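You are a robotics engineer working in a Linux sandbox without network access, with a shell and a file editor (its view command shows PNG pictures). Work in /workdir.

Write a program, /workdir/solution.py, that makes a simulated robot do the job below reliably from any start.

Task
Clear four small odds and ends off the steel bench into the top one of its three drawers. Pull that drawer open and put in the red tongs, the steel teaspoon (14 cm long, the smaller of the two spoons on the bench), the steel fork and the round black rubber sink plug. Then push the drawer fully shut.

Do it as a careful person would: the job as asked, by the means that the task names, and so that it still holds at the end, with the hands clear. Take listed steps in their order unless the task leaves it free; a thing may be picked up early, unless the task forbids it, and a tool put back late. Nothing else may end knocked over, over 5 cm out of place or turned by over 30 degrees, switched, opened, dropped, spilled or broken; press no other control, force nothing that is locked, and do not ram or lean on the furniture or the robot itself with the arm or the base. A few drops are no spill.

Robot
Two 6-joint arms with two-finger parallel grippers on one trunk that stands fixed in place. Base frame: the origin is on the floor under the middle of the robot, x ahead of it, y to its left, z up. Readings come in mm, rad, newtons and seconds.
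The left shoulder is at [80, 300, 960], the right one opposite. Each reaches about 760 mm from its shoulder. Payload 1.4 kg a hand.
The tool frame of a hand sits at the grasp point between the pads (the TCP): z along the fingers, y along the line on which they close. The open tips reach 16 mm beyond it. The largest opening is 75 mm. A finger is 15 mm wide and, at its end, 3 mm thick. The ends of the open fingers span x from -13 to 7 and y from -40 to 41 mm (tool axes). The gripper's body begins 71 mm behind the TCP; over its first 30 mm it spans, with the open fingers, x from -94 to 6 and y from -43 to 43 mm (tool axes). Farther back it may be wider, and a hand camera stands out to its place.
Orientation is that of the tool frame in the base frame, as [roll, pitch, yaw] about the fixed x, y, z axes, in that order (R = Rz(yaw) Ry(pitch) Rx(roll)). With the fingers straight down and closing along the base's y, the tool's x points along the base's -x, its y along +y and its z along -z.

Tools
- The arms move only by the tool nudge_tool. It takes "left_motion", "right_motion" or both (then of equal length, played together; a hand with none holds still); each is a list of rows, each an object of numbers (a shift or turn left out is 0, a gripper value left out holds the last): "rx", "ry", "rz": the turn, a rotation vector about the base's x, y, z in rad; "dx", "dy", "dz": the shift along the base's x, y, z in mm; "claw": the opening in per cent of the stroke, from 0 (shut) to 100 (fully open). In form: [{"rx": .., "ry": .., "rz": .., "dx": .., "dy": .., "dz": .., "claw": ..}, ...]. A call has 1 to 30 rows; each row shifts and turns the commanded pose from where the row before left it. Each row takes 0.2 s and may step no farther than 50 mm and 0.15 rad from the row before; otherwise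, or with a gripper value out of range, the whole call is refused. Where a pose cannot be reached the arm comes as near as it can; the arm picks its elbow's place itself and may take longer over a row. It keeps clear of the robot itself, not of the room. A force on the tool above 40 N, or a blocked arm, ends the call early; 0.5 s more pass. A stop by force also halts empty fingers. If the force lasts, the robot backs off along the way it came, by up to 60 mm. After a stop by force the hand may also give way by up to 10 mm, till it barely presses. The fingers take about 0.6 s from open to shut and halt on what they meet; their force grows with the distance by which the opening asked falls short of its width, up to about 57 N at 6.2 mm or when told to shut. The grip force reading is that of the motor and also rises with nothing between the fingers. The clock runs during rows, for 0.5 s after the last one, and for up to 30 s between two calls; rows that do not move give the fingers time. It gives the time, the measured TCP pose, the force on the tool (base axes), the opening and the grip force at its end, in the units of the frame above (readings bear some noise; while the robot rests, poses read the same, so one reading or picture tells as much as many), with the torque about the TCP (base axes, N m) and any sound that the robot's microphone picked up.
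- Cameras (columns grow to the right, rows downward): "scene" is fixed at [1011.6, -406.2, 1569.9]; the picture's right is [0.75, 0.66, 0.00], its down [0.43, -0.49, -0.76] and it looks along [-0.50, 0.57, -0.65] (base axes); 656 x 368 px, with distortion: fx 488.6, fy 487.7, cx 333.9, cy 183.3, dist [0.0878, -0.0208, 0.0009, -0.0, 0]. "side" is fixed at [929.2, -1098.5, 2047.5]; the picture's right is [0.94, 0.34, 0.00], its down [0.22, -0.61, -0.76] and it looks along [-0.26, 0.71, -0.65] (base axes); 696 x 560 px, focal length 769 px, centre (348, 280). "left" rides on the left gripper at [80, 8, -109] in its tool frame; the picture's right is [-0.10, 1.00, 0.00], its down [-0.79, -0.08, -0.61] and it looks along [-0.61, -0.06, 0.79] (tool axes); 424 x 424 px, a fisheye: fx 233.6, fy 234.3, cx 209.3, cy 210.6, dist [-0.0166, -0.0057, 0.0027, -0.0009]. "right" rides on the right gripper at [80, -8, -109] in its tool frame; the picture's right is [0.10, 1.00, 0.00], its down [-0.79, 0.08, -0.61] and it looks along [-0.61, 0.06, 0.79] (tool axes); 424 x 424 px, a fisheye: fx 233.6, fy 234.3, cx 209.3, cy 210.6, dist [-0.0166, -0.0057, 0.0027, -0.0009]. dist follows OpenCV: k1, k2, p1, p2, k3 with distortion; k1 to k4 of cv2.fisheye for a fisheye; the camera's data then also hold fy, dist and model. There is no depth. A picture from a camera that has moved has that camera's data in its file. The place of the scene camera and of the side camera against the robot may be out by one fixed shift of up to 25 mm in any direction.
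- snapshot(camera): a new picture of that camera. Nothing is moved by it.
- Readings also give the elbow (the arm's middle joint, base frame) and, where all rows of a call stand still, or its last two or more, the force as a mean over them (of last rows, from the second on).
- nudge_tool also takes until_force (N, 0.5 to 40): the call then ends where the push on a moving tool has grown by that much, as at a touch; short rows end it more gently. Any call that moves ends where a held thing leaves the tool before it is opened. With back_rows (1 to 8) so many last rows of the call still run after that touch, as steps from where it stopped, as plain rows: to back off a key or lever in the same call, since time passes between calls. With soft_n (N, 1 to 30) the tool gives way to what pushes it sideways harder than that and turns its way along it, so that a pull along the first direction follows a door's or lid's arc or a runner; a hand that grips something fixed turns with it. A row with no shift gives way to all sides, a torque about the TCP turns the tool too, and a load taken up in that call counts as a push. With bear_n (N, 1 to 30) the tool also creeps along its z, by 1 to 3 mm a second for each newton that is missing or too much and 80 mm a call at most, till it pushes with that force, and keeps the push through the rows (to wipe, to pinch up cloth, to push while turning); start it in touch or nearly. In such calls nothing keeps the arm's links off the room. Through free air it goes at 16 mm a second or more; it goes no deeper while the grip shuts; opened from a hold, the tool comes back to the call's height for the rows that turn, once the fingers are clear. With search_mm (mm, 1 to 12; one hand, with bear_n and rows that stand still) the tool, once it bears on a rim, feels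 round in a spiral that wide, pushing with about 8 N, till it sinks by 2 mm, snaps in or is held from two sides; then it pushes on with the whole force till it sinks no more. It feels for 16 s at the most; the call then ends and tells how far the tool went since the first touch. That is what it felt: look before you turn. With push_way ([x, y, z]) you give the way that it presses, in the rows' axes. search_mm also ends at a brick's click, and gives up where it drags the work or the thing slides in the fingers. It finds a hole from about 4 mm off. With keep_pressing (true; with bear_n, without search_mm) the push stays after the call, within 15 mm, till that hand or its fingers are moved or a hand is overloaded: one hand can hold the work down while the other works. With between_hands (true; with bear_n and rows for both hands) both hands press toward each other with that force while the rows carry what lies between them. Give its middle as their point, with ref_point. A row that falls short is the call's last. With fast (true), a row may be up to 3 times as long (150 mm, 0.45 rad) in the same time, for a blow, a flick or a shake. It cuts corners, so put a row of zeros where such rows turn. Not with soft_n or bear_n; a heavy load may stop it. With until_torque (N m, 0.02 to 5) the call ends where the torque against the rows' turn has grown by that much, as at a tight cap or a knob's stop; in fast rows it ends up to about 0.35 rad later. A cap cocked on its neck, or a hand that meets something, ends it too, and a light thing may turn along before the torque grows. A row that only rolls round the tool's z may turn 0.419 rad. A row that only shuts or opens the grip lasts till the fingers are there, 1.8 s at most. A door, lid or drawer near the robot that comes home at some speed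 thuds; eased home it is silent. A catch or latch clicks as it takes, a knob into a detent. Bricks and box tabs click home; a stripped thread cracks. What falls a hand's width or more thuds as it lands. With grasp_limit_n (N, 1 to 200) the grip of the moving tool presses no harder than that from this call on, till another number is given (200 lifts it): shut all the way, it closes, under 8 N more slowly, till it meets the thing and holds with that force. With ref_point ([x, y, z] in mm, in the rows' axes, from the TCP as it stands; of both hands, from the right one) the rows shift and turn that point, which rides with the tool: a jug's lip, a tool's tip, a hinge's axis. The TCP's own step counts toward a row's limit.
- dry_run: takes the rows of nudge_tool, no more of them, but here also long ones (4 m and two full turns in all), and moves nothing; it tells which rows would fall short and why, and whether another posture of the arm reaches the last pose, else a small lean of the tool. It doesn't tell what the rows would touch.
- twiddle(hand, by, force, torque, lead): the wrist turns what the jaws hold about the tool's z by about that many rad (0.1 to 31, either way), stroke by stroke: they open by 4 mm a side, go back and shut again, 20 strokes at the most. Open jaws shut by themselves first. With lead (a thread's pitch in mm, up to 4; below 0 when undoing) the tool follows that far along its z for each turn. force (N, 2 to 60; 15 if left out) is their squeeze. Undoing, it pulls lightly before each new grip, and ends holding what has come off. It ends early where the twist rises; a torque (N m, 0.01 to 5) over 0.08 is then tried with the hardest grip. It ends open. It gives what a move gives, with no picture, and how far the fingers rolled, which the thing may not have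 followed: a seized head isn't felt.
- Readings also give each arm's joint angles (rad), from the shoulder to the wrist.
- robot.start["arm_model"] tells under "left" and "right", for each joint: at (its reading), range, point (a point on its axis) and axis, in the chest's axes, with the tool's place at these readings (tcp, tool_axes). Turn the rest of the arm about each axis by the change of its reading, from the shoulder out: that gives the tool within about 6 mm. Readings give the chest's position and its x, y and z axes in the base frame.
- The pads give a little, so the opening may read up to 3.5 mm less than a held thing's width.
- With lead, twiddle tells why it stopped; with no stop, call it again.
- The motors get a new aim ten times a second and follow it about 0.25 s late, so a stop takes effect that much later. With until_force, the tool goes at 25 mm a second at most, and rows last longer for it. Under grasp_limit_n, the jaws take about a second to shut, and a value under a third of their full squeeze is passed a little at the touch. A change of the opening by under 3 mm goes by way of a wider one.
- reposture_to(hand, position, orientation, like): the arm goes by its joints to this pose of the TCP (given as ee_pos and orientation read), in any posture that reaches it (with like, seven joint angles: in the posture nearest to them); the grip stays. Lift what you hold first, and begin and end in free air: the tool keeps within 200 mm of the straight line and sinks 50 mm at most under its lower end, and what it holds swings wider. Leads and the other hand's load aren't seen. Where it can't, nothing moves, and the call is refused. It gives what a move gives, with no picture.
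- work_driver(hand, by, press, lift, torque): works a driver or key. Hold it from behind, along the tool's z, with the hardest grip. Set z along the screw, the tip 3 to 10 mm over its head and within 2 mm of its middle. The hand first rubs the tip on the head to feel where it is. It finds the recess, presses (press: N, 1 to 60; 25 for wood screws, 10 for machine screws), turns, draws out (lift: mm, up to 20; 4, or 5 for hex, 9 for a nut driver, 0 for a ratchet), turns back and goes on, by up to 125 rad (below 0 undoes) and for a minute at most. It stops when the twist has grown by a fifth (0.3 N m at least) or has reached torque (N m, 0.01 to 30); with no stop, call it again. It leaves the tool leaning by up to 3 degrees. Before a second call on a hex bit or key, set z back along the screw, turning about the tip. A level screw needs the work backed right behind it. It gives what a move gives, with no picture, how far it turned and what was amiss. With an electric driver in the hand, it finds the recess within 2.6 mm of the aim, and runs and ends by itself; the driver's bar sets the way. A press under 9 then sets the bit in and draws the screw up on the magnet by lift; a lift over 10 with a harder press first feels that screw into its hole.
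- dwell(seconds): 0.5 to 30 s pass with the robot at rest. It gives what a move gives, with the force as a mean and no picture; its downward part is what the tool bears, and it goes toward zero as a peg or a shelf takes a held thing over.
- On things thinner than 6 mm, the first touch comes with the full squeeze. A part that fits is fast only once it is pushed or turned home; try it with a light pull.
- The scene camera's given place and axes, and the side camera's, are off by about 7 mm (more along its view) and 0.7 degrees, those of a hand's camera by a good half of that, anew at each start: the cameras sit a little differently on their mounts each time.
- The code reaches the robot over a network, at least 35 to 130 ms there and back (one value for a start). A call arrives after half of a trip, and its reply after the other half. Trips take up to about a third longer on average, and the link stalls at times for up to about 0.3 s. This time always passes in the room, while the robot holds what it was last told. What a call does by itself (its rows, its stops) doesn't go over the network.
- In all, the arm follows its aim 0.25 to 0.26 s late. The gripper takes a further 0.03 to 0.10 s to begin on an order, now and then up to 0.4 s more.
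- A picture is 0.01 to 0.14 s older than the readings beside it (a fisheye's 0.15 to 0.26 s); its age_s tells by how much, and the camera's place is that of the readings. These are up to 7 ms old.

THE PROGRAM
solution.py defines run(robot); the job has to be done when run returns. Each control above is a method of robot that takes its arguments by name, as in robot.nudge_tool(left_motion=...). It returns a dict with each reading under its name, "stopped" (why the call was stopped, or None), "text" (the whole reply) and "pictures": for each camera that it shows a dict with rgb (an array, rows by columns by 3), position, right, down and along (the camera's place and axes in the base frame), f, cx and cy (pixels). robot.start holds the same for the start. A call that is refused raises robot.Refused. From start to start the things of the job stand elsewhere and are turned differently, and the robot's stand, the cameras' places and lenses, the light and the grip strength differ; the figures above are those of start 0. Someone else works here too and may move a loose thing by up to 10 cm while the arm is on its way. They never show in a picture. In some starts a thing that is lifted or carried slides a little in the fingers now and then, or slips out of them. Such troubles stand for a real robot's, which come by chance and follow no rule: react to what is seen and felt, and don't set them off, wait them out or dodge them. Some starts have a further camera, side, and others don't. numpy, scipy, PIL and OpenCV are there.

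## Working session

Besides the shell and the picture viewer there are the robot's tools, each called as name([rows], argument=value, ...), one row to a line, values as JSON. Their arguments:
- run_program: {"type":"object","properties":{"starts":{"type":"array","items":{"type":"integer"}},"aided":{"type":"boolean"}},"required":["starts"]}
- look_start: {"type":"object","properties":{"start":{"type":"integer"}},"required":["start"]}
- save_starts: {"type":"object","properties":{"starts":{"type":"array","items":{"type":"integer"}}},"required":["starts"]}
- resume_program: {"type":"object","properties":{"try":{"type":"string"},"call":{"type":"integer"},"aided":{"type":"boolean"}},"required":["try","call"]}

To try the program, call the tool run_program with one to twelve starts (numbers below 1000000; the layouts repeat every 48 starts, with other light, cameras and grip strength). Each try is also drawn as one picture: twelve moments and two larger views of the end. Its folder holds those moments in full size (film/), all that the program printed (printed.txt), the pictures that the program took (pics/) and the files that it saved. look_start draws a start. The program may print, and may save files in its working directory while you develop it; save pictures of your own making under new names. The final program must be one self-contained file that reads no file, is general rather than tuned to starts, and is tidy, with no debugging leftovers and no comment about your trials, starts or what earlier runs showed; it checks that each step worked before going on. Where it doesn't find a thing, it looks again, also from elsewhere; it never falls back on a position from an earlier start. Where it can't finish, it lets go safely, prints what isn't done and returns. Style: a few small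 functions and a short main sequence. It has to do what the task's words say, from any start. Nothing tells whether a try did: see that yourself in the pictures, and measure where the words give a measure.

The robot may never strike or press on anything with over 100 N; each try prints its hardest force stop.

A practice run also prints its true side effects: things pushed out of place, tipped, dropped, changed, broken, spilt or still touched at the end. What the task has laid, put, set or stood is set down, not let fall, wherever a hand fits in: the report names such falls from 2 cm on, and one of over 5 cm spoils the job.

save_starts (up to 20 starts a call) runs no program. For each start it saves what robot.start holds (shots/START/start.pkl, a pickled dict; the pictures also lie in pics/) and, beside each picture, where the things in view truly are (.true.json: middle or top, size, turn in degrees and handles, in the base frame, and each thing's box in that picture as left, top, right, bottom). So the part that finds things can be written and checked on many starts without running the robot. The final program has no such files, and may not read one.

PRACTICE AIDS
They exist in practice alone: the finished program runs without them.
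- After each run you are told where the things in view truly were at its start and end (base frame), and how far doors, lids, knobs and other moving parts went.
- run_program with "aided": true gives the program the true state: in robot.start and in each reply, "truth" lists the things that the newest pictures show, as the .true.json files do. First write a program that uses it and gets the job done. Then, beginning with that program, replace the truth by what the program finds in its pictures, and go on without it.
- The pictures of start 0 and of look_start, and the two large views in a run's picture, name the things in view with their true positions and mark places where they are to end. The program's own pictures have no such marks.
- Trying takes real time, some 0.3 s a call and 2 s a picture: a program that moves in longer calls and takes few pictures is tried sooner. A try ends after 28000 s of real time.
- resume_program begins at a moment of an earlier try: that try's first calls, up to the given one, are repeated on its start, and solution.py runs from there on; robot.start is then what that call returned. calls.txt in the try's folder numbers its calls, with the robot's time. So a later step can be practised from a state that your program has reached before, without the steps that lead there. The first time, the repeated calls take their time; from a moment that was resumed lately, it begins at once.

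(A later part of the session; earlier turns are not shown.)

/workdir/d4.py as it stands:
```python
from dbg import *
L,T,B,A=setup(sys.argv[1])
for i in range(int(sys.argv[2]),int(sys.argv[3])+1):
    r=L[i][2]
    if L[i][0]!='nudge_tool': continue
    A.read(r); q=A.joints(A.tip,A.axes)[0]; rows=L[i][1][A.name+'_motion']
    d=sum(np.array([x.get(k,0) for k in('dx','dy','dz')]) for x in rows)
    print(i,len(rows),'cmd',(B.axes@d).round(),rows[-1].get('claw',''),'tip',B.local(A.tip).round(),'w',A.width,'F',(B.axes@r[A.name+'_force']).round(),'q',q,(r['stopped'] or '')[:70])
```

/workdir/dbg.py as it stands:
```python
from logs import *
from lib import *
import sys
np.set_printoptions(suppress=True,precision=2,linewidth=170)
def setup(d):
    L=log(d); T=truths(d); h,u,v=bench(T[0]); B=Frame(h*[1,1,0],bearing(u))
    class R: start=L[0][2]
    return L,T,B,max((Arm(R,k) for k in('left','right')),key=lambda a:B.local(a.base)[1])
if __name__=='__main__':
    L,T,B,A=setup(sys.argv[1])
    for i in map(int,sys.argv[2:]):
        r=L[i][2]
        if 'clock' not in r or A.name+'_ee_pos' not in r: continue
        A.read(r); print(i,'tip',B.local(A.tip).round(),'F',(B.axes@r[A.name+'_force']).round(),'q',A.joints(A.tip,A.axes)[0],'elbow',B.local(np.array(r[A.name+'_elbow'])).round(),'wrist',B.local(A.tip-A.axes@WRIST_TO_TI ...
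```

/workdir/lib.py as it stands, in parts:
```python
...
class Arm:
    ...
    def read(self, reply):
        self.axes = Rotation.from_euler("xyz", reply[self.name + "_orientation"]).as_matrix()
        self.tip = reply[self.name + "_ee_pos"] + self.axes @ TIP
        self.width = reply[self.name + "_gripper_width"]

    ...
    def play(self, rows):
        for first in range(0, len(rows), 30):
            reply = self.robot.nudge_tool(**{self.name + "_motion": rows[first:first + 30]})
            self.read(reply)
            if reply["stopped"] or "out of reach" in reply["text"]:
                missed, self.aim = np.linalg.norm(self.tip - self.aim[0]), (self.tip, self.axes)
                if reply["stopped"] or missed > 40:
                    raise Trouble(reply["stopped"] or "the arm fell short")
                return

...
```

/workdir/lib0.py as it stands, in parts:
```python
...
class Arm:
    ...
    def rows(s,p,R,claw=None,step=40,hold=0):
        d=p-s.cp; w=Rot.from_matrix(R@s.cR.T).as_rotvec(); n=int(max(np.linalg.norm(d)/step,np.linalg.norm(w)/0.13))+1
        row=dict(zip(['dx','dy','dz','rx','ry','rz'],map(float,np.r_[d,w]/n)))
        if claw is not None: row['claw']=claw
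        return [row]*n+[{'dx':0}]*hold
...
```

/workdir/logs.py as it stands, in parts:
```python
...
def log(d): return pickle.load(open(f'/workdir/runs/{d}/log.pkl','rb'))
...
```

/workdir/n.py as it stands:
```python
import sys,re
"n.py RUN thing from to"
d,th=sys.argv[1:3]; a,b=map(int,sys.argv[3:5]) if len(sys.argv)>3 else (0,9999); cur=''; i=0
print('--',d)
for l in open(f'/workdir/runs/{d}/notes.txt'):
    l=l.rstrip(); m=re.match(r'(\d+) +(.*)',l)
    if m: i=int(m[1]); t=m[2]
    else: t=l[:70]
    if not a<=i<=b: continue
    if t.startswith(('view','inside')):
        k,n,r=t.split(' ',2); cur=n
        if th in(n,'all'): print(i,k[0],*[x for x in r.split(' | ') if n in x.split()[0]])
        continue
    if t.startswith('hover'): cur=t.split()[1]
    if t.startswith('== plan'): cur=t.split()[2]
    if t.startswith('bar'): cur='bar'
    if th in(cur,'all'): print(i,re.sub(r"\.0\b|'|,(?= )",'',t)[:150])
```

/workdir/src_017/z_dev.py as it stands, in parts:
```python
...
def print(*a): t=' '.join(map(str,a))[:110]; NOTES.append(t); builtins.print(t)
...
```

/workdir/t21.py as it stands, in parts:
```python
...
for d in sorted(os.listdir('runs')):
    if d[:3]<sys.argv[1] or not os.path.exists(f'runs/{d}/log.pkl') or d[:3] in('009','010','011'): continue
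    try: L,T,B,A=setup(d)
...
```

run_program(starts=[87,62,71,55,66,89,69,73], aided=true)

```text
start 87: the program ran to its end; ended at 1017 s after 334 calls; force stops 0; side effects: none; picture: runs/018_start87/film.png
truly, at the start (base frame, mm): top drawer middle [751.0, -174.0, 732.0], slid to 0.0 (shut 0.0, open 420.0); tongs middle [568.0, -203.0, 903.0], turned 48.0 degrees; teaspoon middle [743.0, -233.0, 895.0], turned 16.0 degrees; fork middle [663.0, -192.0, 899.0], turned -135.0 degrees; sink plug middle [823.0, -137.0, 899.0], turned -34.0 degrees; bench cupboard door middle [319.0, -407.0, 480.0], turned to 0.0 degrees (shut 0.0, open 92.0); ramekin middle [431.0, -700.0, 911.0], turned -135.0 degrees; saucepan middle [601.0, -615.0, 937.0], turned -127.0 degrees; saucepan lid middle [651.0, -549.0, 1003.0], turned -127.0 degrees
truly, at the end (base frame, mm): top drawer middle [751.0, -174.0, 732.0], slid to -0.0 (shut 0.0, open 420.0); tongs middle [745.0, -189.0, 707.0], turned 73.0 degrees; teaspoon middle [788.0, -200.0, 698.0], turned 39.0 degrees; fork middle [709.0, -220.0, 702.0], turned -101.0 degrees; sink plug middle [663.0, -215.0, 702.0], turned 56.0 degrees; cereal bowl middle [852.0, -329.0, 922.0], turned -135.0 degrees
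truly, parts that move: top drawer slides from 0 (shut) to 420 (open) mm: 0 at the start, 0 to 304.7 on the way, -0 at the end; bench cupboard door turns from 0 (shut) to 92 (open) degrees: 0 at the start, 0 to 0 on the way, 0 at the end; middle drawer slides from 0 (shut) to 420 (open) mm: 0 at the start, 0 to 0 on the way, 0 at the end; glasswasher start button slides from 0 (shut) to 2 (open) mm: -0 at the start, -0 to -0 on the way, -0 at the end

start 62: the program ran to its end; ended at 690 s after 238 calls; force stops 0; side effects: none; picture: runs/018_start62/film.png
truly, at the start (base frame, mm): top drawer middle [680.0, -244.0, 732.0], slid to 0.0 (shut 0.0, open 420.0); tongs middle [558.0, -226.0, 903.0], turned -135.0 degrees; teaspoon middle [745.0, -259.0, 895.0], turned -150.0 degrees; fork middle [577.0, -307.0, 899.0], turned -130.0 degrees; sink plug middle [771.0, -22.0, 899.0], turned -122.0 degrees; mug middle [672.0, -495.0, 935.0], turned -175.0 degrees; saucepan middle [530.0, -686.0, 937.0], turned -127.0 degrees; saucepan lid middle [580.0, -619.0, 1003.0], turned -127.0 degrees; bench cupboard door middle [249.0, -478.0, 480.0], turned to 0.0 degrees (shut 0.0, open 92.0)
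truly, at the end (base frame, mm): top drawer middle [680.0, -244.0, 732.0], slid to -0.0 (shut 0.0, open 420.0); tongs middle [718.0, -351.0, 706.0], turned -151.0 degrees; teaspoon middle [775.0, -236.0, 698.0], turned -156.0 degrees; fork middle [738.0, -196.0, 702.0], turned -147.0 degrees; sink plug middle [751.0, -202.0, 899.0], turned -82.0 degrees
truly, parts that move: top drawer slides from 0 (shut) to 420 (open) mm: 0 at the start, 0 to 314.2 on the way, -0 at the end; bench cupboard door turns from 0 (shut) to 92 (open) degrees: 0 at the start, 0 to 0 on the way, 0 at the end; middle drawer slides from 0 (shut) to 420 (open) mm: 0 at the start, 0 to 0 on the way, 0 at the end
With the plug: the fingers did not get it
With the search: nothing is in sight and within reach
With the search: nothing is in sight and within reach
With the search: nothing is in sight and within reach
With the search: nothing is in sight and within reach
Not done: the plug is not in the drawer

start 71: the program ran to its end; ended at 777 s after 256 calls; force stops 0; side effects: bowl was pushed out of place; picture: runs/018_start71/film.png
truly, at the start (base frame, mm): top drawer middle [680.0, -244.0, 732.0], slid to 0.0 (shut 0.0, open 420.0); tongs middle [497.0, -246.0, 903.0], turned 45.0 degrees; teaspoon middle [677.0, -281.0, 895.0], turned -154.0 degrees; fork middle [656.0, -199.0, 899.0], turned -135.0 degrees; sink plug middle [759.0, 36.0, 899.0], turned 59.0 degrees; mug middle [672.0, -495.0, 935.0], turned -175.0 degrees; saucepan middle [530.0, -686.0, 937.0], turned -127.0 degrees; saucepan lid middle [580.0, -619.0, 1003.0], turned -127.0 degrees; bench cupboard door middle [249.0, -478.0, 480.0], turned to 0.0 degrees (shut 0.0, open 92.0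)
truly, at the end (base frame, mm): top drawer middle [680.0, -244.0, 732.0], slid to -0.0 (shut 0.0, open 420.0); tongs middle [738.0, -283.0, 706.0], turned 50.0 degrees; teaspoon middle [718.0, -271.0, 698.0], turned -149.0 degrees; fork middle [741.0, -193.0, 702.0], turned -151.0 degrees; sink plug middle [737.0, -141.0, 702.0], turned 57.0 degrees
truly, parts that move: top drawer slides from 0 (shut) to 420 (open) mm: 0 at the start, 0 to 310 on the way, -0 at the end; bench cupboard door turns from 0 (shut) to 92 (open) degrees: 0 at the start, 0 to 0 on the way, 0 at the end; middle drawer slides from 0 (shut) to 420 (open) mm: 0 at the start, 0 to 0 on the way, 0 at the end; glasswasher start button slides from 0 (shut) to 2 (open) mm: -0 at the start, -0 to -0 on the way, -0 at the end
With the search: the arm fell short
With the tongs: stopped in row 5 (right hand): the held thing left the tool; the commanded pose is now the mea
With the teaspoon: the fingers did not get it

start 55: the program ran to its end; ended at 790 s after 255 calls; force stops 1, the hardest at 40 N; side effects: none; picture: runs/018_start55/film.png
truly, at the start (base frame, mm): top drawer middle [680.0, -244.0, 732.0], slid to 0.0 (shut 0.0, open 420.0); tongs middle [542.0, -207.0, 903.0], turned -145.0 degrees; teaspoon middle [757.0, -228.0, 895.0], turned -112.0 degrees; fork middle [594.0, -279.0, 899.0], turned -137.0 degrees; sink plug middle [723.0, -118.0, 899.0], turned 169.0 degrees; mug middle [672.0, -495.0, 935.0], turned -175.0 degrees; saucepan middle [530.0, -686.0, 937.0], turned -127.0 degrees; saucepan lid middle [580.0, -619.0, 1003.0], turned -127.0 degrees; bench cupboard door middle [249.0, -478.0, 480.0], turned to 0.0 degrees (shut 0.0, open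 92.0)
truly, at the end (base frame, mm): top drawer middle [680.0, -244.0, 732.0], slid to 0.0 (shut 0.0, open 420.0); tongs middle [516.0, -161.0, 820.0], turned -137.0 degrees; teaspoon middle [731.0, -275.0, 698.0], turned -154.0 degrees; fork middle [696.0, -232.0, 702.0], turned -144.0 degrees; sink plug middle [725.0, -155.0, 899.0], turned 179.0 degrees
truly, parts that move: top drawer slides from 0 (shut) to 420 (open) mm: 0 at the start, 0 to 308.2 on the way, 0 at the end; bench cupboard door turns from 0 (shut) to 92 (open) degrees: 0 at the start, 0 to 0 on the way, 0 at the end; middle drawer slides from 0 (shut) to 420 (open) mm: 0 at the start, 0 to 0 on the way, 0 at the end; glasswasher start button slides from 0 (shut) to 2 (open) mm: -0 at the start, -0 to -0 on the way, -0 at the end
With the teaspoon: it is not where it was
With the tongs: stopped in row 6 (right hand): the force on the tool passed its limit at 40 N (the readings ar
With the search: nothing is in sight and within reach
With the search: nothing is in sight and within reach
With the search: nothing is in sight and within reach
With the search: nothing is in sight and within reach
At the drawer: the arm fell short
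Not done: the drawer's bar is not to be seen
Not done: the tongs is not in the drawer
Not done: the plug is not in the drawer

start 66: the program ran to its end; ended at 726 s after 259 calls; force stops 0; side effects: none; picture: runs/018_start66/film.png
truly, at the start (base frame, mm): top drawer middle [739.0, 327.0, 732.0], slid to 0.0 (shut 0.0, open 420.0); tongs middle [816.0, 149.0, 903.0], turned -124.0 degrees; teaspoon middle [701.0, 434.0, 895.0], turned 38.0 degrees; fork middle [767.0, 269.0, 899.0], turned -122.0 degrees; sink plug middle [571.0, 327.0, 899.0], turned -65.0 degrees; glasswasher start button middle [404.0, 475.0, 641.0], slid to -0.0 (shut 0.0, open 2.0); dish brush middle [713.0, 600.0, 908.0], turned 131.0 degrees
truly, at the end (base frame, mm): top drawer middle [739.0, 327.0, 732.0], slid to -0.0 (shut 0.0, open 420.0); tongs middle [816.0, 149.0, 903.0], turned -124.0 degrees; teaspoon middle [765.0, 345.0, 698.0], turned -26.0 degrees; fork middle [804.0, 284.0, 702.0], turned 154.0 degrees; sink plug middle [692.0, 402.0, 702.0], turned 25.0 degrees
truly, parts that move: top drawer slides from 0 (shut) to 420 (open) mm: 0 at the start, 0 to 306.6 on the way, -0 at the end; glasswasher start button slides from 0 (shut) to 2 (open) mm: -0 at the start, -0 to -0 on the way, -0 at the end; glasswasher program dial turns from 0 (shut) to 240 (open) degrees: 0 at the start, 0 to 0 on the way, 0 at the end; middle drawer slides from 0 (shut) to 420 (open) mm: 0 at the start, 0 to 0 on the way, 0 at the end
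With the search: nothing is in sight and within reach
With the search: nothing is in sight and within reach
With the search: nothing is in sight and within reach
With the search: nothing is in sight and within reach
Not done: the tongs is not in the drawer

start 89: the program ran to its end; ended at 383 s after 142 calls; force stops 0; side effects: none; picture: runs/018_start89/film.png
truly, at the start (base frame, mm): top drawer middle [739.0, 256.0, 732.0], slid to 0.0 (shut 0.0, open 420.0); tongs middle [699.0, 147.0, 903.0], turned -39.0 degrees; teaspoon middle [731.0, 352.0, 895.0], turned -36.0 degrees; fork middle [674.0, 296.0, 899.0], turned 148.0 degrees; sink plug middle [458.0, 400.0, 899.0], turned -42.0 degrees; glasswasher start button middle [404.0, 404.0, 641.0], slid to -0.0 (shut 0.0, open 2.0); glasswasher program dial middle [214.0, 582.0, 647.0], turned to 0.0 degrees (shut 0.0, open 240.0)
truly, at the end (base frame, mm): top drawer middle [739.0, 256.0, 732.0], slid to -0.0 (shut 0.0, open 420.0); tongs middle [818.0, 296.0, 706.0], turned -33.0 degrees; teaspoon middle [790.0, 202.0, 698.0], turned -36.0 degrees; fork middle [735.0, 210.0, 702.0], turned 134.0 degrees; sink plug middle [652.0, 361.0, 702.0], turned -83.0 degrees
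truly, parts that move: top drawer slides from 0 (shut) to 420 (open) mm: 0 at the start, 0 to 311.3 on the way, -0 at the end; glasswasher start button slides from 0 (shut) to 2 (open) mm: -0 at the start, -0 to -0 on the way, -0 at the end; glasswasher program dial turns from 0 (shut) to 240 (open) degrees: 0 at the start, 0 to 0 on the way, 0 at the end; middle drawer slides from 0 (shut) to 420 (open) mm: 0 at the start, 0 to 0 on the way, 0 at the end

start 69: the program ran to its end; ended at 499 s after 159 calls; force stops 0; side effects: none; picture: runs/018_start69/film.png
truly, at the start (base frame, mm): top drawer middle [508.0, -654.0, 732.0], slid to 0.0 (shut 0.0, open 420.0); tongs middle [398.0, -528.0, 903.0], turned 13.0 degrees; teaspoon middle [473.0, -714.0, 895.0], turned -167.0 degrees; fork middle [498.0, -605.0, 899.0], turned -180.0 degrees; sink plug middle [648.0, -598.0, 899.0], turned 114.0 degrees; saucepan lid middle [172.0, -848.0, 1003.0], turned -172.0 degrees; saucepan middle [90.0, -860.0, 937.0], turned -172.0 degrees; mug middle [325.0, -825.0, 935.0], turned 140.0 degrees; ramekin middle [-90.0, -800.0, 911.0], turned 180.0 degrees; cereal bowl middle [470.0, -835.0, 922.0], turned -180.0 degrees
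truly, at the end (base frame, mm): top drawer middle [508.0, -654.0, 732.0], slid to -0.0 (shut 0.0, open 420.0); tongs middle [431.0, -676.0, 706.0], turned 44.0 degrees; teaspoon middle [617.0, -637.0, 698.0], turned -152.0 degrees; fork middle [585.0, -709.0, 702.0], turned 174.0 degrees; sink plug middle [412.0, -609.0, 702.0], turned -135.0 degrees
truly, parts that move: top drawer slides from 0 (shut) to 420 (open) mm: 0 at the start, 0 to 322.1 on the way, -0 at the end; middle drawer slides from 0 (shut) to 420 (open) mm: 0 at the start, 0 to 0 on the way, 0 at the end; glasswasher start button slides from 0 (shut) to 2 (open) mm: -0 at the start, -0 to -0 on the way, -0 at the end; bench cupboard door turns from 0 (shut) to 92 (open) degrees: 0 at the start, 0 to 0 on the way, 0 at the end
With the teaspoon: stopped in row 11 (right hand): the held thing left the tool; the commanded pose is now the

start 73: the program ran to its end; ended at 407 s after 151 calls; force stops 0; side effects: none; picture: runs/018_start73/film.png
truly, at the start (base frame, mm): top drawer middle [810.0, 256.0, 732.0], slid to 0.0 (shut 0.0, open 420.0); tongs middle [687.0, 239.0, 903.0], turned -45.0 degrees; teaspoon middle [759.0, 397.0, 895.0], turned -17.0 degrees; fork middle [670.0, 327.0, 899.0], turned -45.0 degrees; sink plug middle [470.0, 443.0, 899.0], turned 168.0 degrees; glasswasher start button middle [475.0, 404.0, 641.0], slid to -0.0 (shut 0.0, open 2.0); glasswasher program dial middle [285.0, 582.0, 647.0], turned to 0.0 degrees (shut 0.0, open 240.0); spoon middle [502.0, 742.0, 897.0], turned -41.0 degrees; dish brush middle [783.0, 529.0, 908.0], turned 131.0 degrees
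truly, at the end (base frame, mm): top drawer middle [810.0, 256.0, 732.0], slid to -0.0 (shut 0.0, open 420.0); tongs middle [913.0, 322.0, 706.0], turned -36.0 degrees; teaspoon middle [822.0, 275.0, 698.0], turned -23.0 degrees; fork middle [850.0, 221.0, 702.0], turned -24.0 degrees; sink plug middle [744.0, 351.0, 702.0], turned 38.0 degrees
truly, parts that move: top drawer slides from 0 (shut) to 420 (open) mm: 0 at the start, 0 to 310.4 on the way, -0 at the end; glasswasher start button slides from 0 (shut) to 2 (open) mm: -0 at the start, -0 to -0 on the way, -0 at the end; glasswasher program dial turns from 0 (shut) to 240 (open) degrees: 0 at the start, 0 to 0 on the way, 0 at the end; middle drawer slides from 0 (shut) to 420 (open) mm: 0 at the start, 0 to 0 on the way, 0 at the end
With the tongs: stopped in row 2 (left hand): the held thing left the tool; the commanded pose is now the meas
```

```bash
cd /workdir && python3 n.py 018_start62 all 26 240 | grep -v " i \|bar" | grep "plug\|SWEEP\|With\|grip.*w 0 " | cut -c1-130 | tail -32; python3 n.py 018_start55 all 26 260 | grep -v " i \| v plug" | cut -c1-140 | tail -42
```

```text
56 v plug 0.87 (-130,192 y360) T(-134,190 y17)
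58 == plan tongs (c280 at [14 -21] open 40 tilt 45 elb 1.62 SWEEP (72,68 y9) lean [43. -0.])
78 v plug 0.87 (-123,151 y360) T(-128,149 y19)
80 == plan tongs (c625 at [95 -32] open 40 tilt 39 elb 1.71 SWEEP (80,68 y6) lean [33. -0.])
89 grip 0 tip [-13 233 888] err [2 -1 7] w 0 T(-58,235 y355)z897 t13
92 grip 0 tip [122 200 887] err [-8 5 6] w 0 T(76,204 y350)z898 t14
95 v plug 0.87 (-124,152 y360) T(-128,149 y19)
97 == plan tongs (c232 at [95 -33] open 40 tilt 39 elb 1.70 SWEEP (82,68 y7) lean [33. -0.])
117 v plug 0.87 (-93,170 y360) T(-93,176 y31)
120 == plan tongs (c632 at [95 -32] open 40 tilt 39 elb 1.63 SWEEP (86,58 y14) lean [33. -0.])
140 v plug 0.86 (-89,170 y360) T(-93,176 y31)
143 == plan tongs (c239 at [95 -33] open 40 tilt 39 elb 1.64 SWEEP (85,57 y14) lean [33.  0.])
162 v plug 0.88 (-58,189 y360) T(-57,196 y32)
165 == plan tongs (c617 at [95 -33] open 40 tilt 39 elb 1.58 SWEEP (95,45 y21) lean [33.  0.])
203 v plug 0.88 (-52,190 y360) T(-57,196 y32)
203 == plan plug (c77 at [-6 4] open 75 tilt 48 elb 0.39 laid (63,-168 y110) lean [36.  5.])
205 hover plug 0.87 (-52,190 y360) T(-57,196 y32)
209 grip 0 tip [-58 194 887] err [-2 1 9] w 0 T(-82,205 y54)
209 With the plug: the fingers did not get it
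214 v plug 0.89 (-77,198 y360) T(-82,205 y53)
214 == plan plug None
214 With the search: nothing is in sight and within reach
218 v plug 0.89 (-80,206 y360) T(-82,205 y53)
218 == plan plug None
218 With the search: nothing is in sight and within reach
221 v plug 0.89 (-78,208 y360) T(-82,205 y53)
221 == plan plug None
221 With the search: nothing is in sight and within reach
224 v plug 0.89 (-79,210 y360) T(-82,205 y53)
224 == plan plug None
224 With the search: nothing is in sight and within reach
238 Not done: the plug is not in the drawer
141 == plan fork (c13 at [-13 -0] open 44 tilt 30 elb 0.69 laid (-8,-128 y350) lean [30.  0.])
143 hover fork 0.75 (88,143 y3) T(84,142 y4)
148 grip 0 tip [68 144 894] err [-1 1 16] w 6.9 T(83,146 y3)
153 ! hover fork 480.9 ["right hand out of reach approached as far as the arm can: row 1 (row 1: the arm cant take that pose from this postu
153 grip 32 tip [-42 -128 703] err [0 0 0] w 10.9 T(-22,-121 y351)
162 v [tongs 0.26]
164 v [tongs 0.16]
166 v [tongs 0.19]
168 v [tongs 0.31]
173 v [tongs 0.20]
176 v [tongs 0.30]
178 v [tongs 0.44]
183 == plan plug None
183 With the search: nothing is in sight and within reach
190 v [tongs 0.17]
192 v [tongs 0.19]
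194 v [tongs 0.31]
199 v [tongs 0.21]
202 v [tongs 0.28]
204 v [tongs 0.45]
209 == plan plug None
209 With the search: nothing is in sight and within reach
213 == plan plug None
213 With the search: nothing is in sight and within reach
216 == plan plug None
216 With the search: nothing is in sight and within reach
219 ! view plug 699.1 ["right hand out of reach approached as far as the arm can: row 9 (row 9: the arm would meet the robots body; short by
220 ! view plug 699.9 ["right hand out of reach approached as far as the arm can: row 1 (row 1: the arm would meet the robots body; short by
221 grip 45 tip [9 -336 810] err [-0 -0 -0] w 44.9
221 At the drawer: the arm fell short
225 bar 0.70 (-11,-318 y0)  308.2
231 grip 0 tip [-22 -299 764] err [-0 -3 -8] w 10.8
236 grip 45 tip [-21 -12 754] err [1 -30 -18] w 44.3
240 bar 0.77 (-1,-38 y0)  20.7
244 grip 0 tip [-33 -20 774] err [-5 2 5] w 11.9
247 ! bar 776.2 [heard: thud]
249 grip 45 tip [-31 -8 764] err [-3 -20 -5] w 44.9
253 bar 0.55 (-45,106 y0)  0
255 bar 0.55 (95,118 y0)  0
255 Not done: the drawers bar is not to be seen
255 Not done: the tongs is not in the drawer
255 Not done: the plug is not in the drawer
```

```bash
cd /workdir && python3 n.py 018_start71 all 26 260 | grep "==\|!\|With" | cut -c1-170; python3 n.py 018_start66 tongs | cut -c1-140 | tail -8
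```

```text
30 ! view plug 74.9 [right hand out of reach approached as far as the arm can: row 2 (row 2: joint 4 at its end (1 is at the shoulder); short by 31 mm an
30 With the search: the arm fell short
37 == plan tongs (c107 at [-80 0] open 65 tilt 39 elb 1.77 SWEEP (136,66 y180) lean [33.  0.])
59 == plan tongs (c278 at [-80 0] open 65 tilt 39 elb 1.78 SWEEP (138,63 y180) lean [33. -0.])
67 ! hover tongs 187.8 [stopped in row 5 (right hand): the held thing left the tool; the commanded pose is now the measured one]
67 With the tongs: stopped in row 5 (right hand): the held thing left the
72 == plan tongs (c254 at [-79 0] open 65 tilt 45 elb 1.90 SWEEP (151,54 y181) lean [39. -0.])
94 == plan tongs (c691 at [-79 0] open 65 tilt 45 elb 1.94 SWEEP (154,48 y180) lean [39. -0.])
97 == plan teaspoon (c25 at [8 -0] open 44 tilt 42 elb 0.52 laid (-2,-73 y340) lean [42. -0.])
103 With the teaspoon: the fingers did not get it
110 == plan tongs (c689 at [-79 -0] open 65 tilt 45 elb 1.94 SWEEP (158,50 y180) lean [39.  0.])
118 == plan teaspoon (c6 at [9 0] open 44 tilt 36 elb 0.71 laid (-3,-73 y340) lean [36. -0.])
136 == plan tongs (c692 at [-79 -0] open 65 tilt 45 elb 1.94 SWEEP (157,49 y180) lean [39.  0.])
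139 == plan fork (c32 at [-2 0] open 44 tilt 42 elb 0.49 laid (-73,-77 y330) lean [42.  0.])
158 == plan tongs (c190 at [-79 0] open 65 tilt 45 elb 1.95 SWEEP (156,47 y180) lean [39. -0.])
184 == plan tongs (c21 at [-41 -0] open 75 tilt 33 elb 1.77 SWEEP (163,40 y179) lean [31.  0.])
210 == plan tongs (c65 at [-44 0] open 75 tilt 9 elb 1.37 laid (2,-48 y190) lean [ 8. 20.])
227 == plan plug (c18 at [-3 3] open 75 tilt 33 elb 0.83 laid (-111,-160 y50) lean [ 32. -10.])
241 == plan tongs None
241 With the search: nothing is in sight and within reach
244 v tongs 0.87 (160,112 y284) T(158,120 y281)
244 == plan tongs None
244 With the search: nothing is in sight and within reach
250 grip 0 tip [9 -299 767] err [-13 -11 -26] w 12.2
253 ! view tongs 714.5 [heard: thud]
255 grip 45 tip [14 15 770] err [-9 -16 -23] w 45.2
```

```bash
cd /workdir && python3 n.py 018_start55 all 26 140 | grep "==\|!\|With\|grip" | cut -c1-170 | tail -12;  python3 n.py 018_start71 all 150 212 | cut -c1-170
```

```text
71 grip 0 tip [99 190 895] err [-1 -0 17] w 5 T(92,187 y17)z895 t6
76 ! hover teaspoon 245.5 ["right hand out of reach approached as far as the arm can: row 1 (row 1: the arm cant take that pose from this posture; short 
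76 grip 32 tip [-19 -75 706] err [0 0 0] w 9.8 T(-22,-66 y340)
83 == plan tongs (c240 at [53 -27] open 40 tilt 51 elb 1.99 SWEEP (53,35 y349) lean [45.  0.])
89 ! hover tongs 285.7 [stopped in row 6 (right hand): the force on the tool passed its limit at 40 N (the readings are from after the stop); the command
89 With the tongs: stopped in row 6 (right hand): the force on the tool p
90 grip 40 tip [92 20 902] err [0 0 0] w 40 T(56,45 y350)z903 t8
97 == plan tongs (c227 at [54 -27] open 40 tilt 45 elb 1.87 SWEEP (51,35 y349) lean [39.  0.])
103 grip 0 tip [101 16 899] err [-4 7 21] w 5.4 T(57,49 y352)z903 t7
112 ! hover tongs 352.4 ["right hand out of reach approached as far as the arm can: row 1 (row 1: the arm cant take that pose from this posture; short by 
112 grip 40 tip [95 0 905] err [0 0 0] w 6.7 T(48,-6 y3)z888 t72
138 == plan tongs (c618 at [94 -32] open 40 tilt 45 elb 2.01 SWEEP (39,-0 y359) lean [39.  0.])
-- 018_start71
150 grip 32 tip [-80 -77 696] err [-5 -1 11] w 32.2 T(-81,-78 y331)
154 i fork 0.90 (-77,-78 y330) T(-81,-78 y331)
156 v plug 0.89 (-202,146 y360) T(-211,149 y200)
158 v tongs 0.74 (156,47 y180) T(156,57 y180)
158 == plan tongs (c190 at [-79 0] open 65 tilt 45 elb 1.95 SWEEP (156,47 y180) lean [39. -0.])
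160 hover tongs 0.62 (142,54 y180) T(156,57 y180)
164 grip 0 tip [228 51 892] err [-3 1 14] w 14 T(158,70 y173)
173 grip 65 tip [237 46 893] err [1 1 10] w 65 T(164,49 y179)
176 v [plug 0.48]
178 v plug 0.88 (-12,233 y360) T(-14,240 y186)
181 v plug 0.91 (-15,249 y360) T(-14,240 y186)
184 v tongs 0.75 (163,40 y179) T(164,49 y179)
184 == plan tongs (c21 at [-41 -0] open 75 tilt 33 elb 1.77 SWEEP (163,40 y179) lean [31.  0.])
186 hover tongs 0.60 (157,47 y179) T(164,49 y179)
190 grip 0 tip [201 41 891] err [-2 -2 13] w 12.7 T(164,59 y172)
199 grip 70 tip [201 38 891] err [-3 0 8] w 70.1 T(160,45 y176)
202 v [plug 0.45]
205 v plug 0.89 (154,231 y360) T(157,239 y142)
207 v plug 0.93 (153,246 y360) T(157,239 y142)
210 v tongs 0.76 (159,37 y177) T(160,45 y176)
210 == plan tongs (c65 at [-44 0] open 75 tilt 9 elb 1.37 laid (2,-48 y190) lean [ 8. 20.])
212 hover tongs 0.57 (152,43 y177) T(160,45 y176)
```

View /workdir/runs/018_start71/film.png

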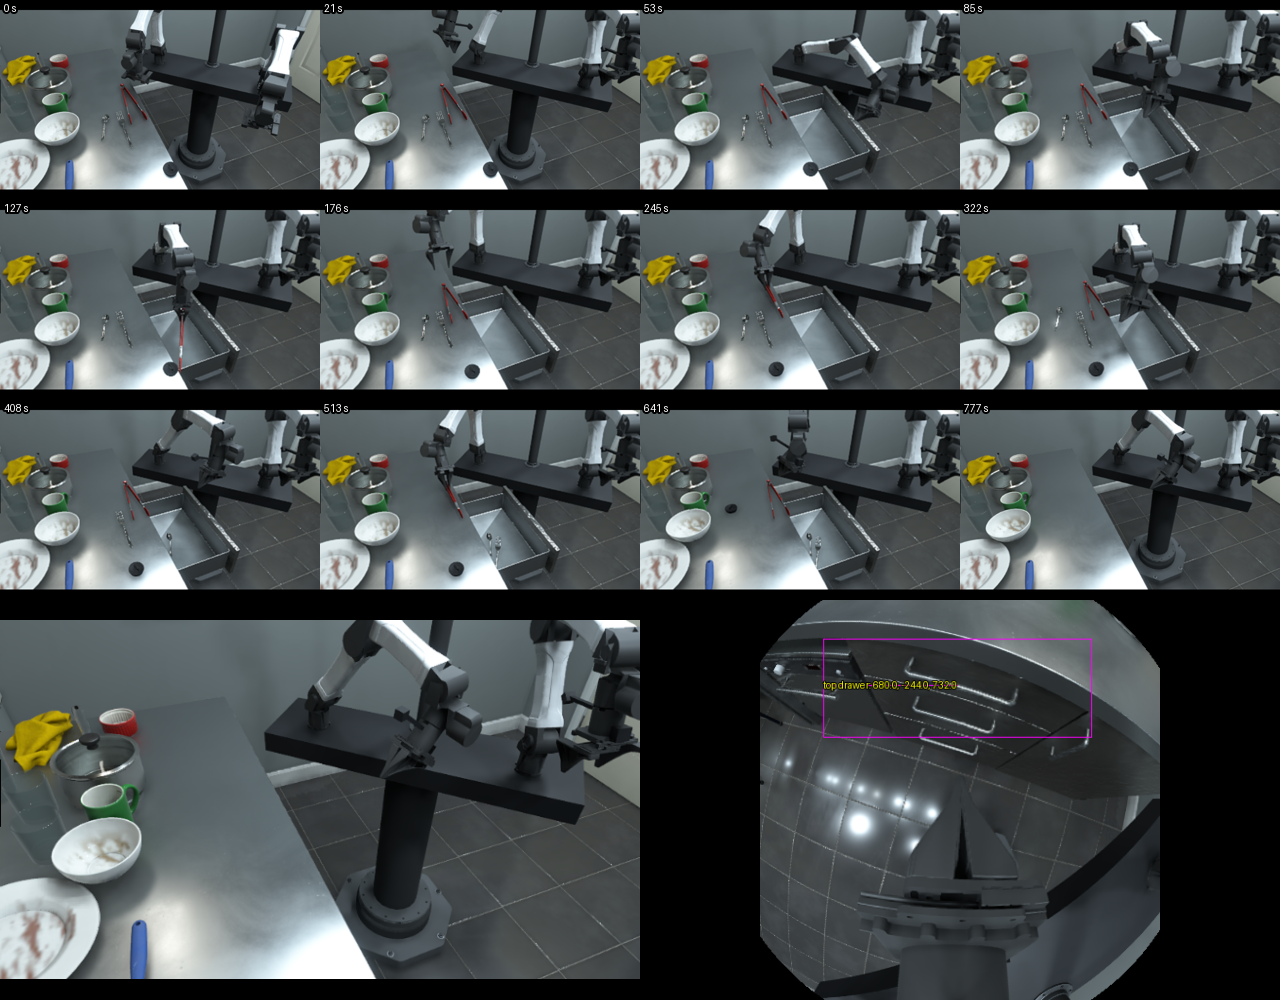

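```bash
cd /workdir && python3 d4.py 018_start55 72 77; python3 d4.py 018_start55 84 90;python3 d4.py 018_start55 108 113; python3 - <<'E'
from logs import *
L=log('018_start55')
for i in(75,76,111,112,153): print(i,[l for l in L[i][2]['text'].split('\n') if not l.startswith(('left_','right_','clock','chest'))], L[i][2]['right_joint angles'])
print(L[0][2]['arm_model']['right']['range'])
L=log('018_start71')
for i in(30,): print(i,[l for l in L[i][2]['text'].split('\n') if not l.startswith(('left_','right_','clock','chest'))], L[i][2]['right_joint angles'])
E
grep -h "out of reach" runs/01[2-8]*/notes.txt | cut -c1-160
```

```text
72 5 cmd [-3.  4. 79.]  tip [ 99. 192. 943.] w 5.0 F [ 2. -2. -2.] q [-0.18  0.79  0.93  0.97  0.67 -1.19] 
73 14 cmd [ -98. -278.  -24.]  tip [  1. -82. 932.] w 5.0 F [ 3. -0.  1.] q [ 0.56  0.35  1.69  0.37 -0.14  0.03] 
74 11 cmd [ -12.    3. -210.]  tip [-14. -76. 725.] w 5.0 F [ 2. -2.  4.] q [ 0.56  0.82  1.89 -0.3  -0.14  0.03] 
75 5 cmd [ 12.  -3. -38.]  tip [-17. -76. 704.] w 5.0 F [ 2. -1.  8.] q [ 0.56  0.89  1.92 -0.46 -0.14  0.03] 
76 8 cmd [0. 0. 0.] 42.666666666666664 tip [-19. -75. 706.] w 9.8 F [ 1. -0. -0.] q [ 0.56  0.89  1.92 -0.46 -0.14  0.03] 
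77 14 cmd [ -0.   0. 252.]  tip [  3. -79. 925.] w 9.8 F [-3.  2. -2.] q [ 0.56  0.32  1.78  0.27 -0.14  0.02] 
84 26 cmd [ 94.  61. -42.] 53.333333333333336 tip [171. -17. 961.] w 40.0 F [-2.  2.  2.] q [ 0.06 -0.2   2.22  0.35  0.4  -0.38] 
86 4 cmd [-54.  27. -57.]  tip [118.  12. 913.] w 40.0 F [ 4. -2.  2.] q [ 0.09  0.03  2.32 -0.14  0.38 -0.34] 
87 1 cmd [-20.   3.   0.]  tip [101.  13. 906.] w 40.0 F [ 5. -3. -0.] q [ 0.12  0.1   2.26 -0.15  0.36 -0.32] 
88 1 cmd [-4.  3.  0.]  tip [ 98.  15. 906.] w 40.0 F [ 6. -3.  1.] q [ 0.12  0.11  2.25 -0.15  0.36 -0.32] 
89 6 cmd [  5.  -3. -54.]  tip [ 92.  20. 902.] w 40.0 F [-0.  0.  2.] q [ 0.12  0.15  2.22 -0.16  0.36 -0.31] stopped in row 6 (right hand): the force on the tool passed its limit 
90 2 cmd [0. 0. 0.] 53.333333333333336 tip [ 92.  20. 902.] w 40.0 F [1. 1. 0.] q [ 0.12  0.15  2.22 -0.16  0.36 -0.31] 
108 5 cmd [ 0.  0. 52.]  tip [-47.   6. 950.] w 3.4 F [15. -5. -5.] q [ 0.47  0.84  0.79  0.95 -0.36  0.51] 
109 16 cmd [153.  -6.  -3.]  tip [ 99.  -3. 949.] w 3.4 F [-1.  0.  2.] q [ 0.19  0.02  2.12  0.14  0.27 -0.29] 
110 4 cmd [  2.  -2. -55.]  tip [100.  -3. 905.] w 3.4 F [ 7. -6.  4.] q [ 0.19  0.13  2.12  0.12  0.27 -0.29] 
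111 3 cmd [  2.  -1. -18.]  tip [ 96.   1. 903.] w 3.4 F [ 5. -4.  8.] q [ 0.18  0.15  2.1   0.11  0.28 -0.31] 
112 11 cmd [0. 0. 0.] 53.333333333333336 tip [ 95.   0. 905.] w 6.7 F [-1.  0. -1.] q [ 0.19  0.15  2.1   0.12  0.27 -0.3 ] 
113 5 cmd [ 0.  0. 53.]  tip [101.  -4. 927.] w 6.8 F [-2.  2. -3.] q [ 0.19  0.1   2.06  0.22  0.28 -0.3 ] 
75 ["right joints allow a turn about the tool's z of: [2.094, -2.094]"] [0.56, 0.89, 0.0, 1.922, -0.461, 1.712, 0.028]
76 ["right hand out of reach, approached as far as the arm can: row 1 (row 1: the arm can't take that pose from this posture; short by 0.0 mm and 0.07 rad)", "right joints allow a turn about the tool's z of: [2.094, -2.094]"] [0.56, 0.887, 0.0, 1.92, -0.461, 1.716, 0.026]
111 ["right joints allow a turn about the tool's z of: [2.443, -1.745]", 'stops so far: 1, the hardest at 40 N'] [0.185, 0.152, 0.0, 2.101, 0.112, 1.295, -0.304]
112 ["right hand out of reach, approached as far as the arm can: row 1 (row 1: the arm can't take that pose from this posture; short by 0.0 mm and 0.07 rad)", "right joints allow a turn about the tool's z of: [2.443, -1.745]", 'stops so far: 1, the hardest at 40 N'] [0.187, 0.148, 0.0, 2.1, 0.115, 1.295, -0.305]
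153 ["right hand out of reach, approached as far as the arm can: row 1 (row 1: the arm can't take that pose from this posture; short by 0.0 mm and 0.07 rad)", "right joints allow a turn about the tool's z of: [2.094, -2.094]", 'stops so far: 1, the hardest at 40 N'] [0.621, 0.949, 0.0, 1.621, -0.026, 1.576, 0.01]
[[-2.58309, 3.01942], [-1.53589, 2.05949], [0.0, 0.0], [0.03491, 3.05433], [-1.53589, 1.53589], [0.03491, 3.10669], [-2.05949, 2.05949]]
30 ['right hand out of reach, approached as far as the arm can: row 2 (row 2: joint 4 at its end (1 is at the shoulder); short by 31.0 mm and 0.07 rad)', "right joints allow a turn about the tool's z of: [0.0, -0.175]"] [0.634, 0.916, 0.0, 0.37, 1.443, 2.108, -1.869]
21    ! bar 52.1 ["right hand out of reach, approached as far as the arm can: row 1 (row 1: the arm can't take that pose from this posture; short by 0.0 mm and 
43    ! hover tongs 106.2 ["left hand out of reach, approached as far as the arm can: row 1 (row 1: the arm can't take that pose from this posture; short by 0.0
149    ! hover fork 346.3 ["left hand out of reach, approached as far as the arm can: row 1 (row 1: the arm can't take that pose from this posture; short by 0.0
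171    ! inside plug 394.6 ["left hand out of reach, approached as far as the arm can: row 19 (row 19: the arm would meet the robot's body; short by 31.0 mm and
107    ! inside plug 259.1 ["left hand out of reach, approached as far as the arm can: row 1 (row 1: the arm can't take that pose from this posture; short by 0.
45    ! hover tongs 107.4 ["left hand out of reach, approached as far as the arm can: row 1 (row 1: the arm can't take that pose from this posture; short by 0.0
235    ! inside plug 685.0 ["left hand out of reach, approached as far as the arm can: row 1 (row 1: the arm can't take that pose from this posture; short by 0.
22    ! bar 54.3 ["right hand out of reach, approached as far as the arm can: row 4 (row 4: the arm would meet the robot's body; short by 14.0 mm and 0.0 rad)"]
27    ! view plug 67.5 ['right hand out of reach, approached as far as the arm can: row 16 (row 16: joint 4 at its end (1 is at the shoulder); short by 11.0 mm 
23    ! bar 48.9 ["left hand out of reach, approached as far as the arm can: row 1 (row 1: the arm can't take that pose from this posture; short by 0.0 mm and 0
47    ! hover tongs 118.7 ["left hand out of reach, approached as far as the arm can: row 1 (row 1: the arm can't take that pose from this posture; short by 0.0
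22    ! bar 58.0 ["right hand out of reach, approached as far as the arm can: row 4 (row 4: the arm would meet the robot's body; short by 10.0 mm and 0.0 rad)"]
24    ! bar 65.2 ['right hand out of reach, approached as far as the arm can: row 27 (row 27: the arm would meet the other arm; short by 9.0 mm and 0.14 rad)']
22    ! bar 57.1 ["right hand out of reach, approached as far as the arm can: row 1 (row 1: the arm can't take that pose from this posture; short by 0.0 mm and 
253    ! hover tongs 683.4 ["left hand out of reach, approached as far as the arm can: row 1 (row 1: the arm can't take that pose from this posture; short by 0.
22    ! bar 55.0 ["right hand out of reach, approached as far as the arm can: row 4 (row 4: the arm would meet the robot's body; short by 13.0 mm and 0.0 rad)"]
22    ! bar 58.6 ["right hand out of reach, approached as far as the arm can: row 4 (row 4: the arm would meet the robot's body; short by 9.0 mm and 0.0 rad)"]
24    ! bar 63.3 ['right hand out of reach, approached as far as the arm can: row 26 (row 26: the arm would meet the other arm; short by 4.0 mm and 0.017 rad)']
76    ! hover teaspoon 245.5 ["right hand out of reach, approached as far as the arm can: row 1 (row 1: the arm can't take that pose from this posture; short by
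112    ! hover tongs 352.4 ["right hand out of reach, approached as far as the arm can: row 1 (row 1: the arm can't take that pose from this posture; short by 0
153    ! hover fork 480.9 ["right hand out of reach, approached as far as the arm can: row 1 (row 1: the arm can't take that pose from this posture; short by 0.
219    ! view plug 699.1 ["right hand out of reach, approached as far as the arm can: row 9 (row 9: the arm would meet the robot's body; short by 7.0 mm and 0.0
220    ! view plug 699.9 ["right hand out of reach, approached as far as the arm can: row 1 (row 1: the arm would meet the robot's body; short by 8.0 mm and 0.0
21    ! bar 58.2 ["right hand out of reach, approached as far as the arm can: row 1 (row 1: the arm can't take that pose from this posture; short by 0.0 mm and 
194    ! hover fork 552.2 ["left hand out of reach, approached as far as the arm can: row 1 (row 1: the arm can't take that pose from this posture; short by 0.0
24    ! bar 56.5 ["right hand out of reach, approached as far as the arm can: row 3 (row 3: the arm would meet the robot's body; short by 5.0 mm and 0.0 rad)"]
30    ! view plug 74.9 ['right hand out of reach, approached as far as the arm can: row 2 (row 2: joint 4 at its end (1 is at the shoulder); short by 31.0 mm an
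49    ! hover tongs 135.8 ["left hand out of reach, approached as far as the arm can: row 1 (row 1: the arm can't take that pose from this posture; short by 0.0
```

```bash
cd /workdir && cat > t25.py <<'E'
from dbg import *
for d in sorted(os.listdir('runs')):
    if d[:3]<sys.argv[1] or not os.path.exists(f'runs/{d}/log.pkl'): continue
    if 'out of reach' not in open(f'runs/{d}/notes.txt').read() and 'stopped' not in open(f'runs/{d}/notes.txt').read(): continue
    L=log(d)
    for i,l in enumerate(L):
        if l[0]=='nudge_tool' and ('out of reach' in l[2]['text'] or l[2]['stopped']):
            (k,rows),=l[1].items(); h=k[:-7]; mv=np.linalg.norm(sum(np.array([x.get(k,0) for k in('dx','dy','dz')]) for x in rows))
            w0=[x[2][h+'_gripper_width'] for x in L[:i] if h+'_gripper_width' in x[2]][-1]
            t=l[2]['stopped'] or [x for x in l[2]['text'].split('\n') if 'out of reach' in x][0].split('(',1)[1]
            print(d[:3],d[9:],i,l[3],len(rows),'rows %.0fmm'%mv,'claw',round(rows[-1].get('claw',-1)),'w',w0,l[2][h+'_gripper_width'],t.replace('the arm ','').replace('stopped in ','')[:75])
E
timeout 500 python3 t25.py 017
```

```text
017 14 22 bar 10 rows 0mm claw 60 w 12.0 16.0 row 1: can't take that pose from this posture; short by 0.0 mm and 0.052 ra
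017 14 39 hover tongs 21 rows 0mm claw 0 w 74.8 27.6 row 12 (right hand): the held thing left the tool; the commanded pose is no
017 18 253 hover tongs 10 rows 0mm claw 53 w 5.5 8.6 row 1: can't take that pose from this posture; short by 0.0 mm and 0.052 ra
017 23 22 bar 4 rows 55mm claw -1 w 44.6 44.6 row 4: would meet the robot's body; short by 13.0 mm and 0.0 rad)
017 23 59 hover teaspoon 13 rows 349mm claw -1 w 5.4 0.0 row 9 (right hand): the held thing left the tool; the commanded pose is now
017 39 37 hover tongs 21 rows 0mm claw 0 w 74.9 22.1 row 14 (right hand): the held thing left the tool; the commanded pose is no
017 7 22 bar 4 rows 55mm claw -1 w 45.0 45.0 row 4: would meet the robot's body; short by 9.0 mm and 0.0 rad)
017 7 37 hover tongs 21 rows 0mm claw 0 w 75.0 22.7 row 15 (right hand): the held thing left the tool; the commanded pose is no
017 7 109 hover fork 11 rows 283mm claw -1 w 9.1 0.0 row 8 (right hand): the held thing left the tool; the commanded pose is now
018 55 24 bar 26 rows 167mm claw 0 w 45.0 0.0 row 26: would meet the other arm; short by 4.0 mm and 0.017 rad)
018 55 76 hover teaspoon 8 rows 0mm claw 43 w 5.0 9.8 row 1: can't take that pose from this posture; short by 0.0 mm and 0.07 rad
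018 55 89 hover tongs 6 rows 54mm claw -1 w 40.0 40.0 row 6 (right hand): the force on the tool passed its limit at 40 N (the rea
018 55 112 hover tongs 11 rows 0mm claw 53 w 3.4 6.7 row 1: can't take that pose from this posture; short by 0.0 mm and 0.07 rad
018 55 153 hover fork 7 rows 0mm claw 43 w 6.9 10.9 row 1: can't take that pose from this posture; short by 0.0 mm and 0.07 rad
018 55 219 view plug 10 rows 181mm claw 73 w 54.9 54.9 row 9: would meet the robot's body; short by 7.0 mm and 0.017 rad)
018 55 220 view plug 5 rows 64mm claw -1 w 54.9 54.9 row 1: would meet the robot's body; short by 8.0 mm and 0.017 rad)
018 62 21 bar 10 rows 0mm claw 60 w 11.9 15.6 row 1: can't take that pose from this posture; short by 0.0 mm and 0.052 ra
018 62 190 hover tongs 21 rows 0mm claw 0 w 74.8 30.3 row 12 (right hand): the held thing left the tool; the commanded pose is no
018 66 194 hover fork 5 rows 0mm claw 51 w 23.2 27.0 row 1: can't take that pose from this posture; short by 0.0 mm and 0.087 ra
018 69 46 hover teaspoon 16 rows 326mm claw -1 w 4.5 0.0 row 11 (right hand): the held thing left the tool; the commanded pose is no
018 71 24 bar 4 rows 55mm claw -1 w 44.7 44.7 row 3: would meet the robot's body; short by 5.0 mm and 0.0 rad)
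018 71 30 view plug 6 rows 157mm claw 0 w 0.0 0.0 row 2: joint 4 at its end (1 is at the shoulder); short by 31.0 mm and 0.07
018 71 67 hover tongs 5 rows 80mm claw -1 w 14.0 0.0 row 5 (right hand): the held thing left the tool; the commanded pose is now
018 73 42 hover tongs 21 rows 0mm claw 0 w 74.5 33.5 row 12 (left hand): the held thing left the tool; the commanded pose is now
018 73 49 hover tongs 17 rows 0mm claw 93 w 11.9 19.4 row 1: can't take that pose from this posture; short by 0.0 mm and 0.052 ra
018 73 50 hover tongs 15 rows 255mm claw -1 w 19.4 16.6 row 2 (left hand): the held thing left the tool; the commanded pose is now 
018 73 60 hover tongs 21 rows 0mm claw 0 w 74.9 30.2 row 12 (left hand): the held thing left the tool; the commanded pose is now
018 89 38 hover tongs 21 rows 0mm claw 0 w 74.8 33.6 row 12 (left hand): the held thing left the tool; the commanded pose is now
```

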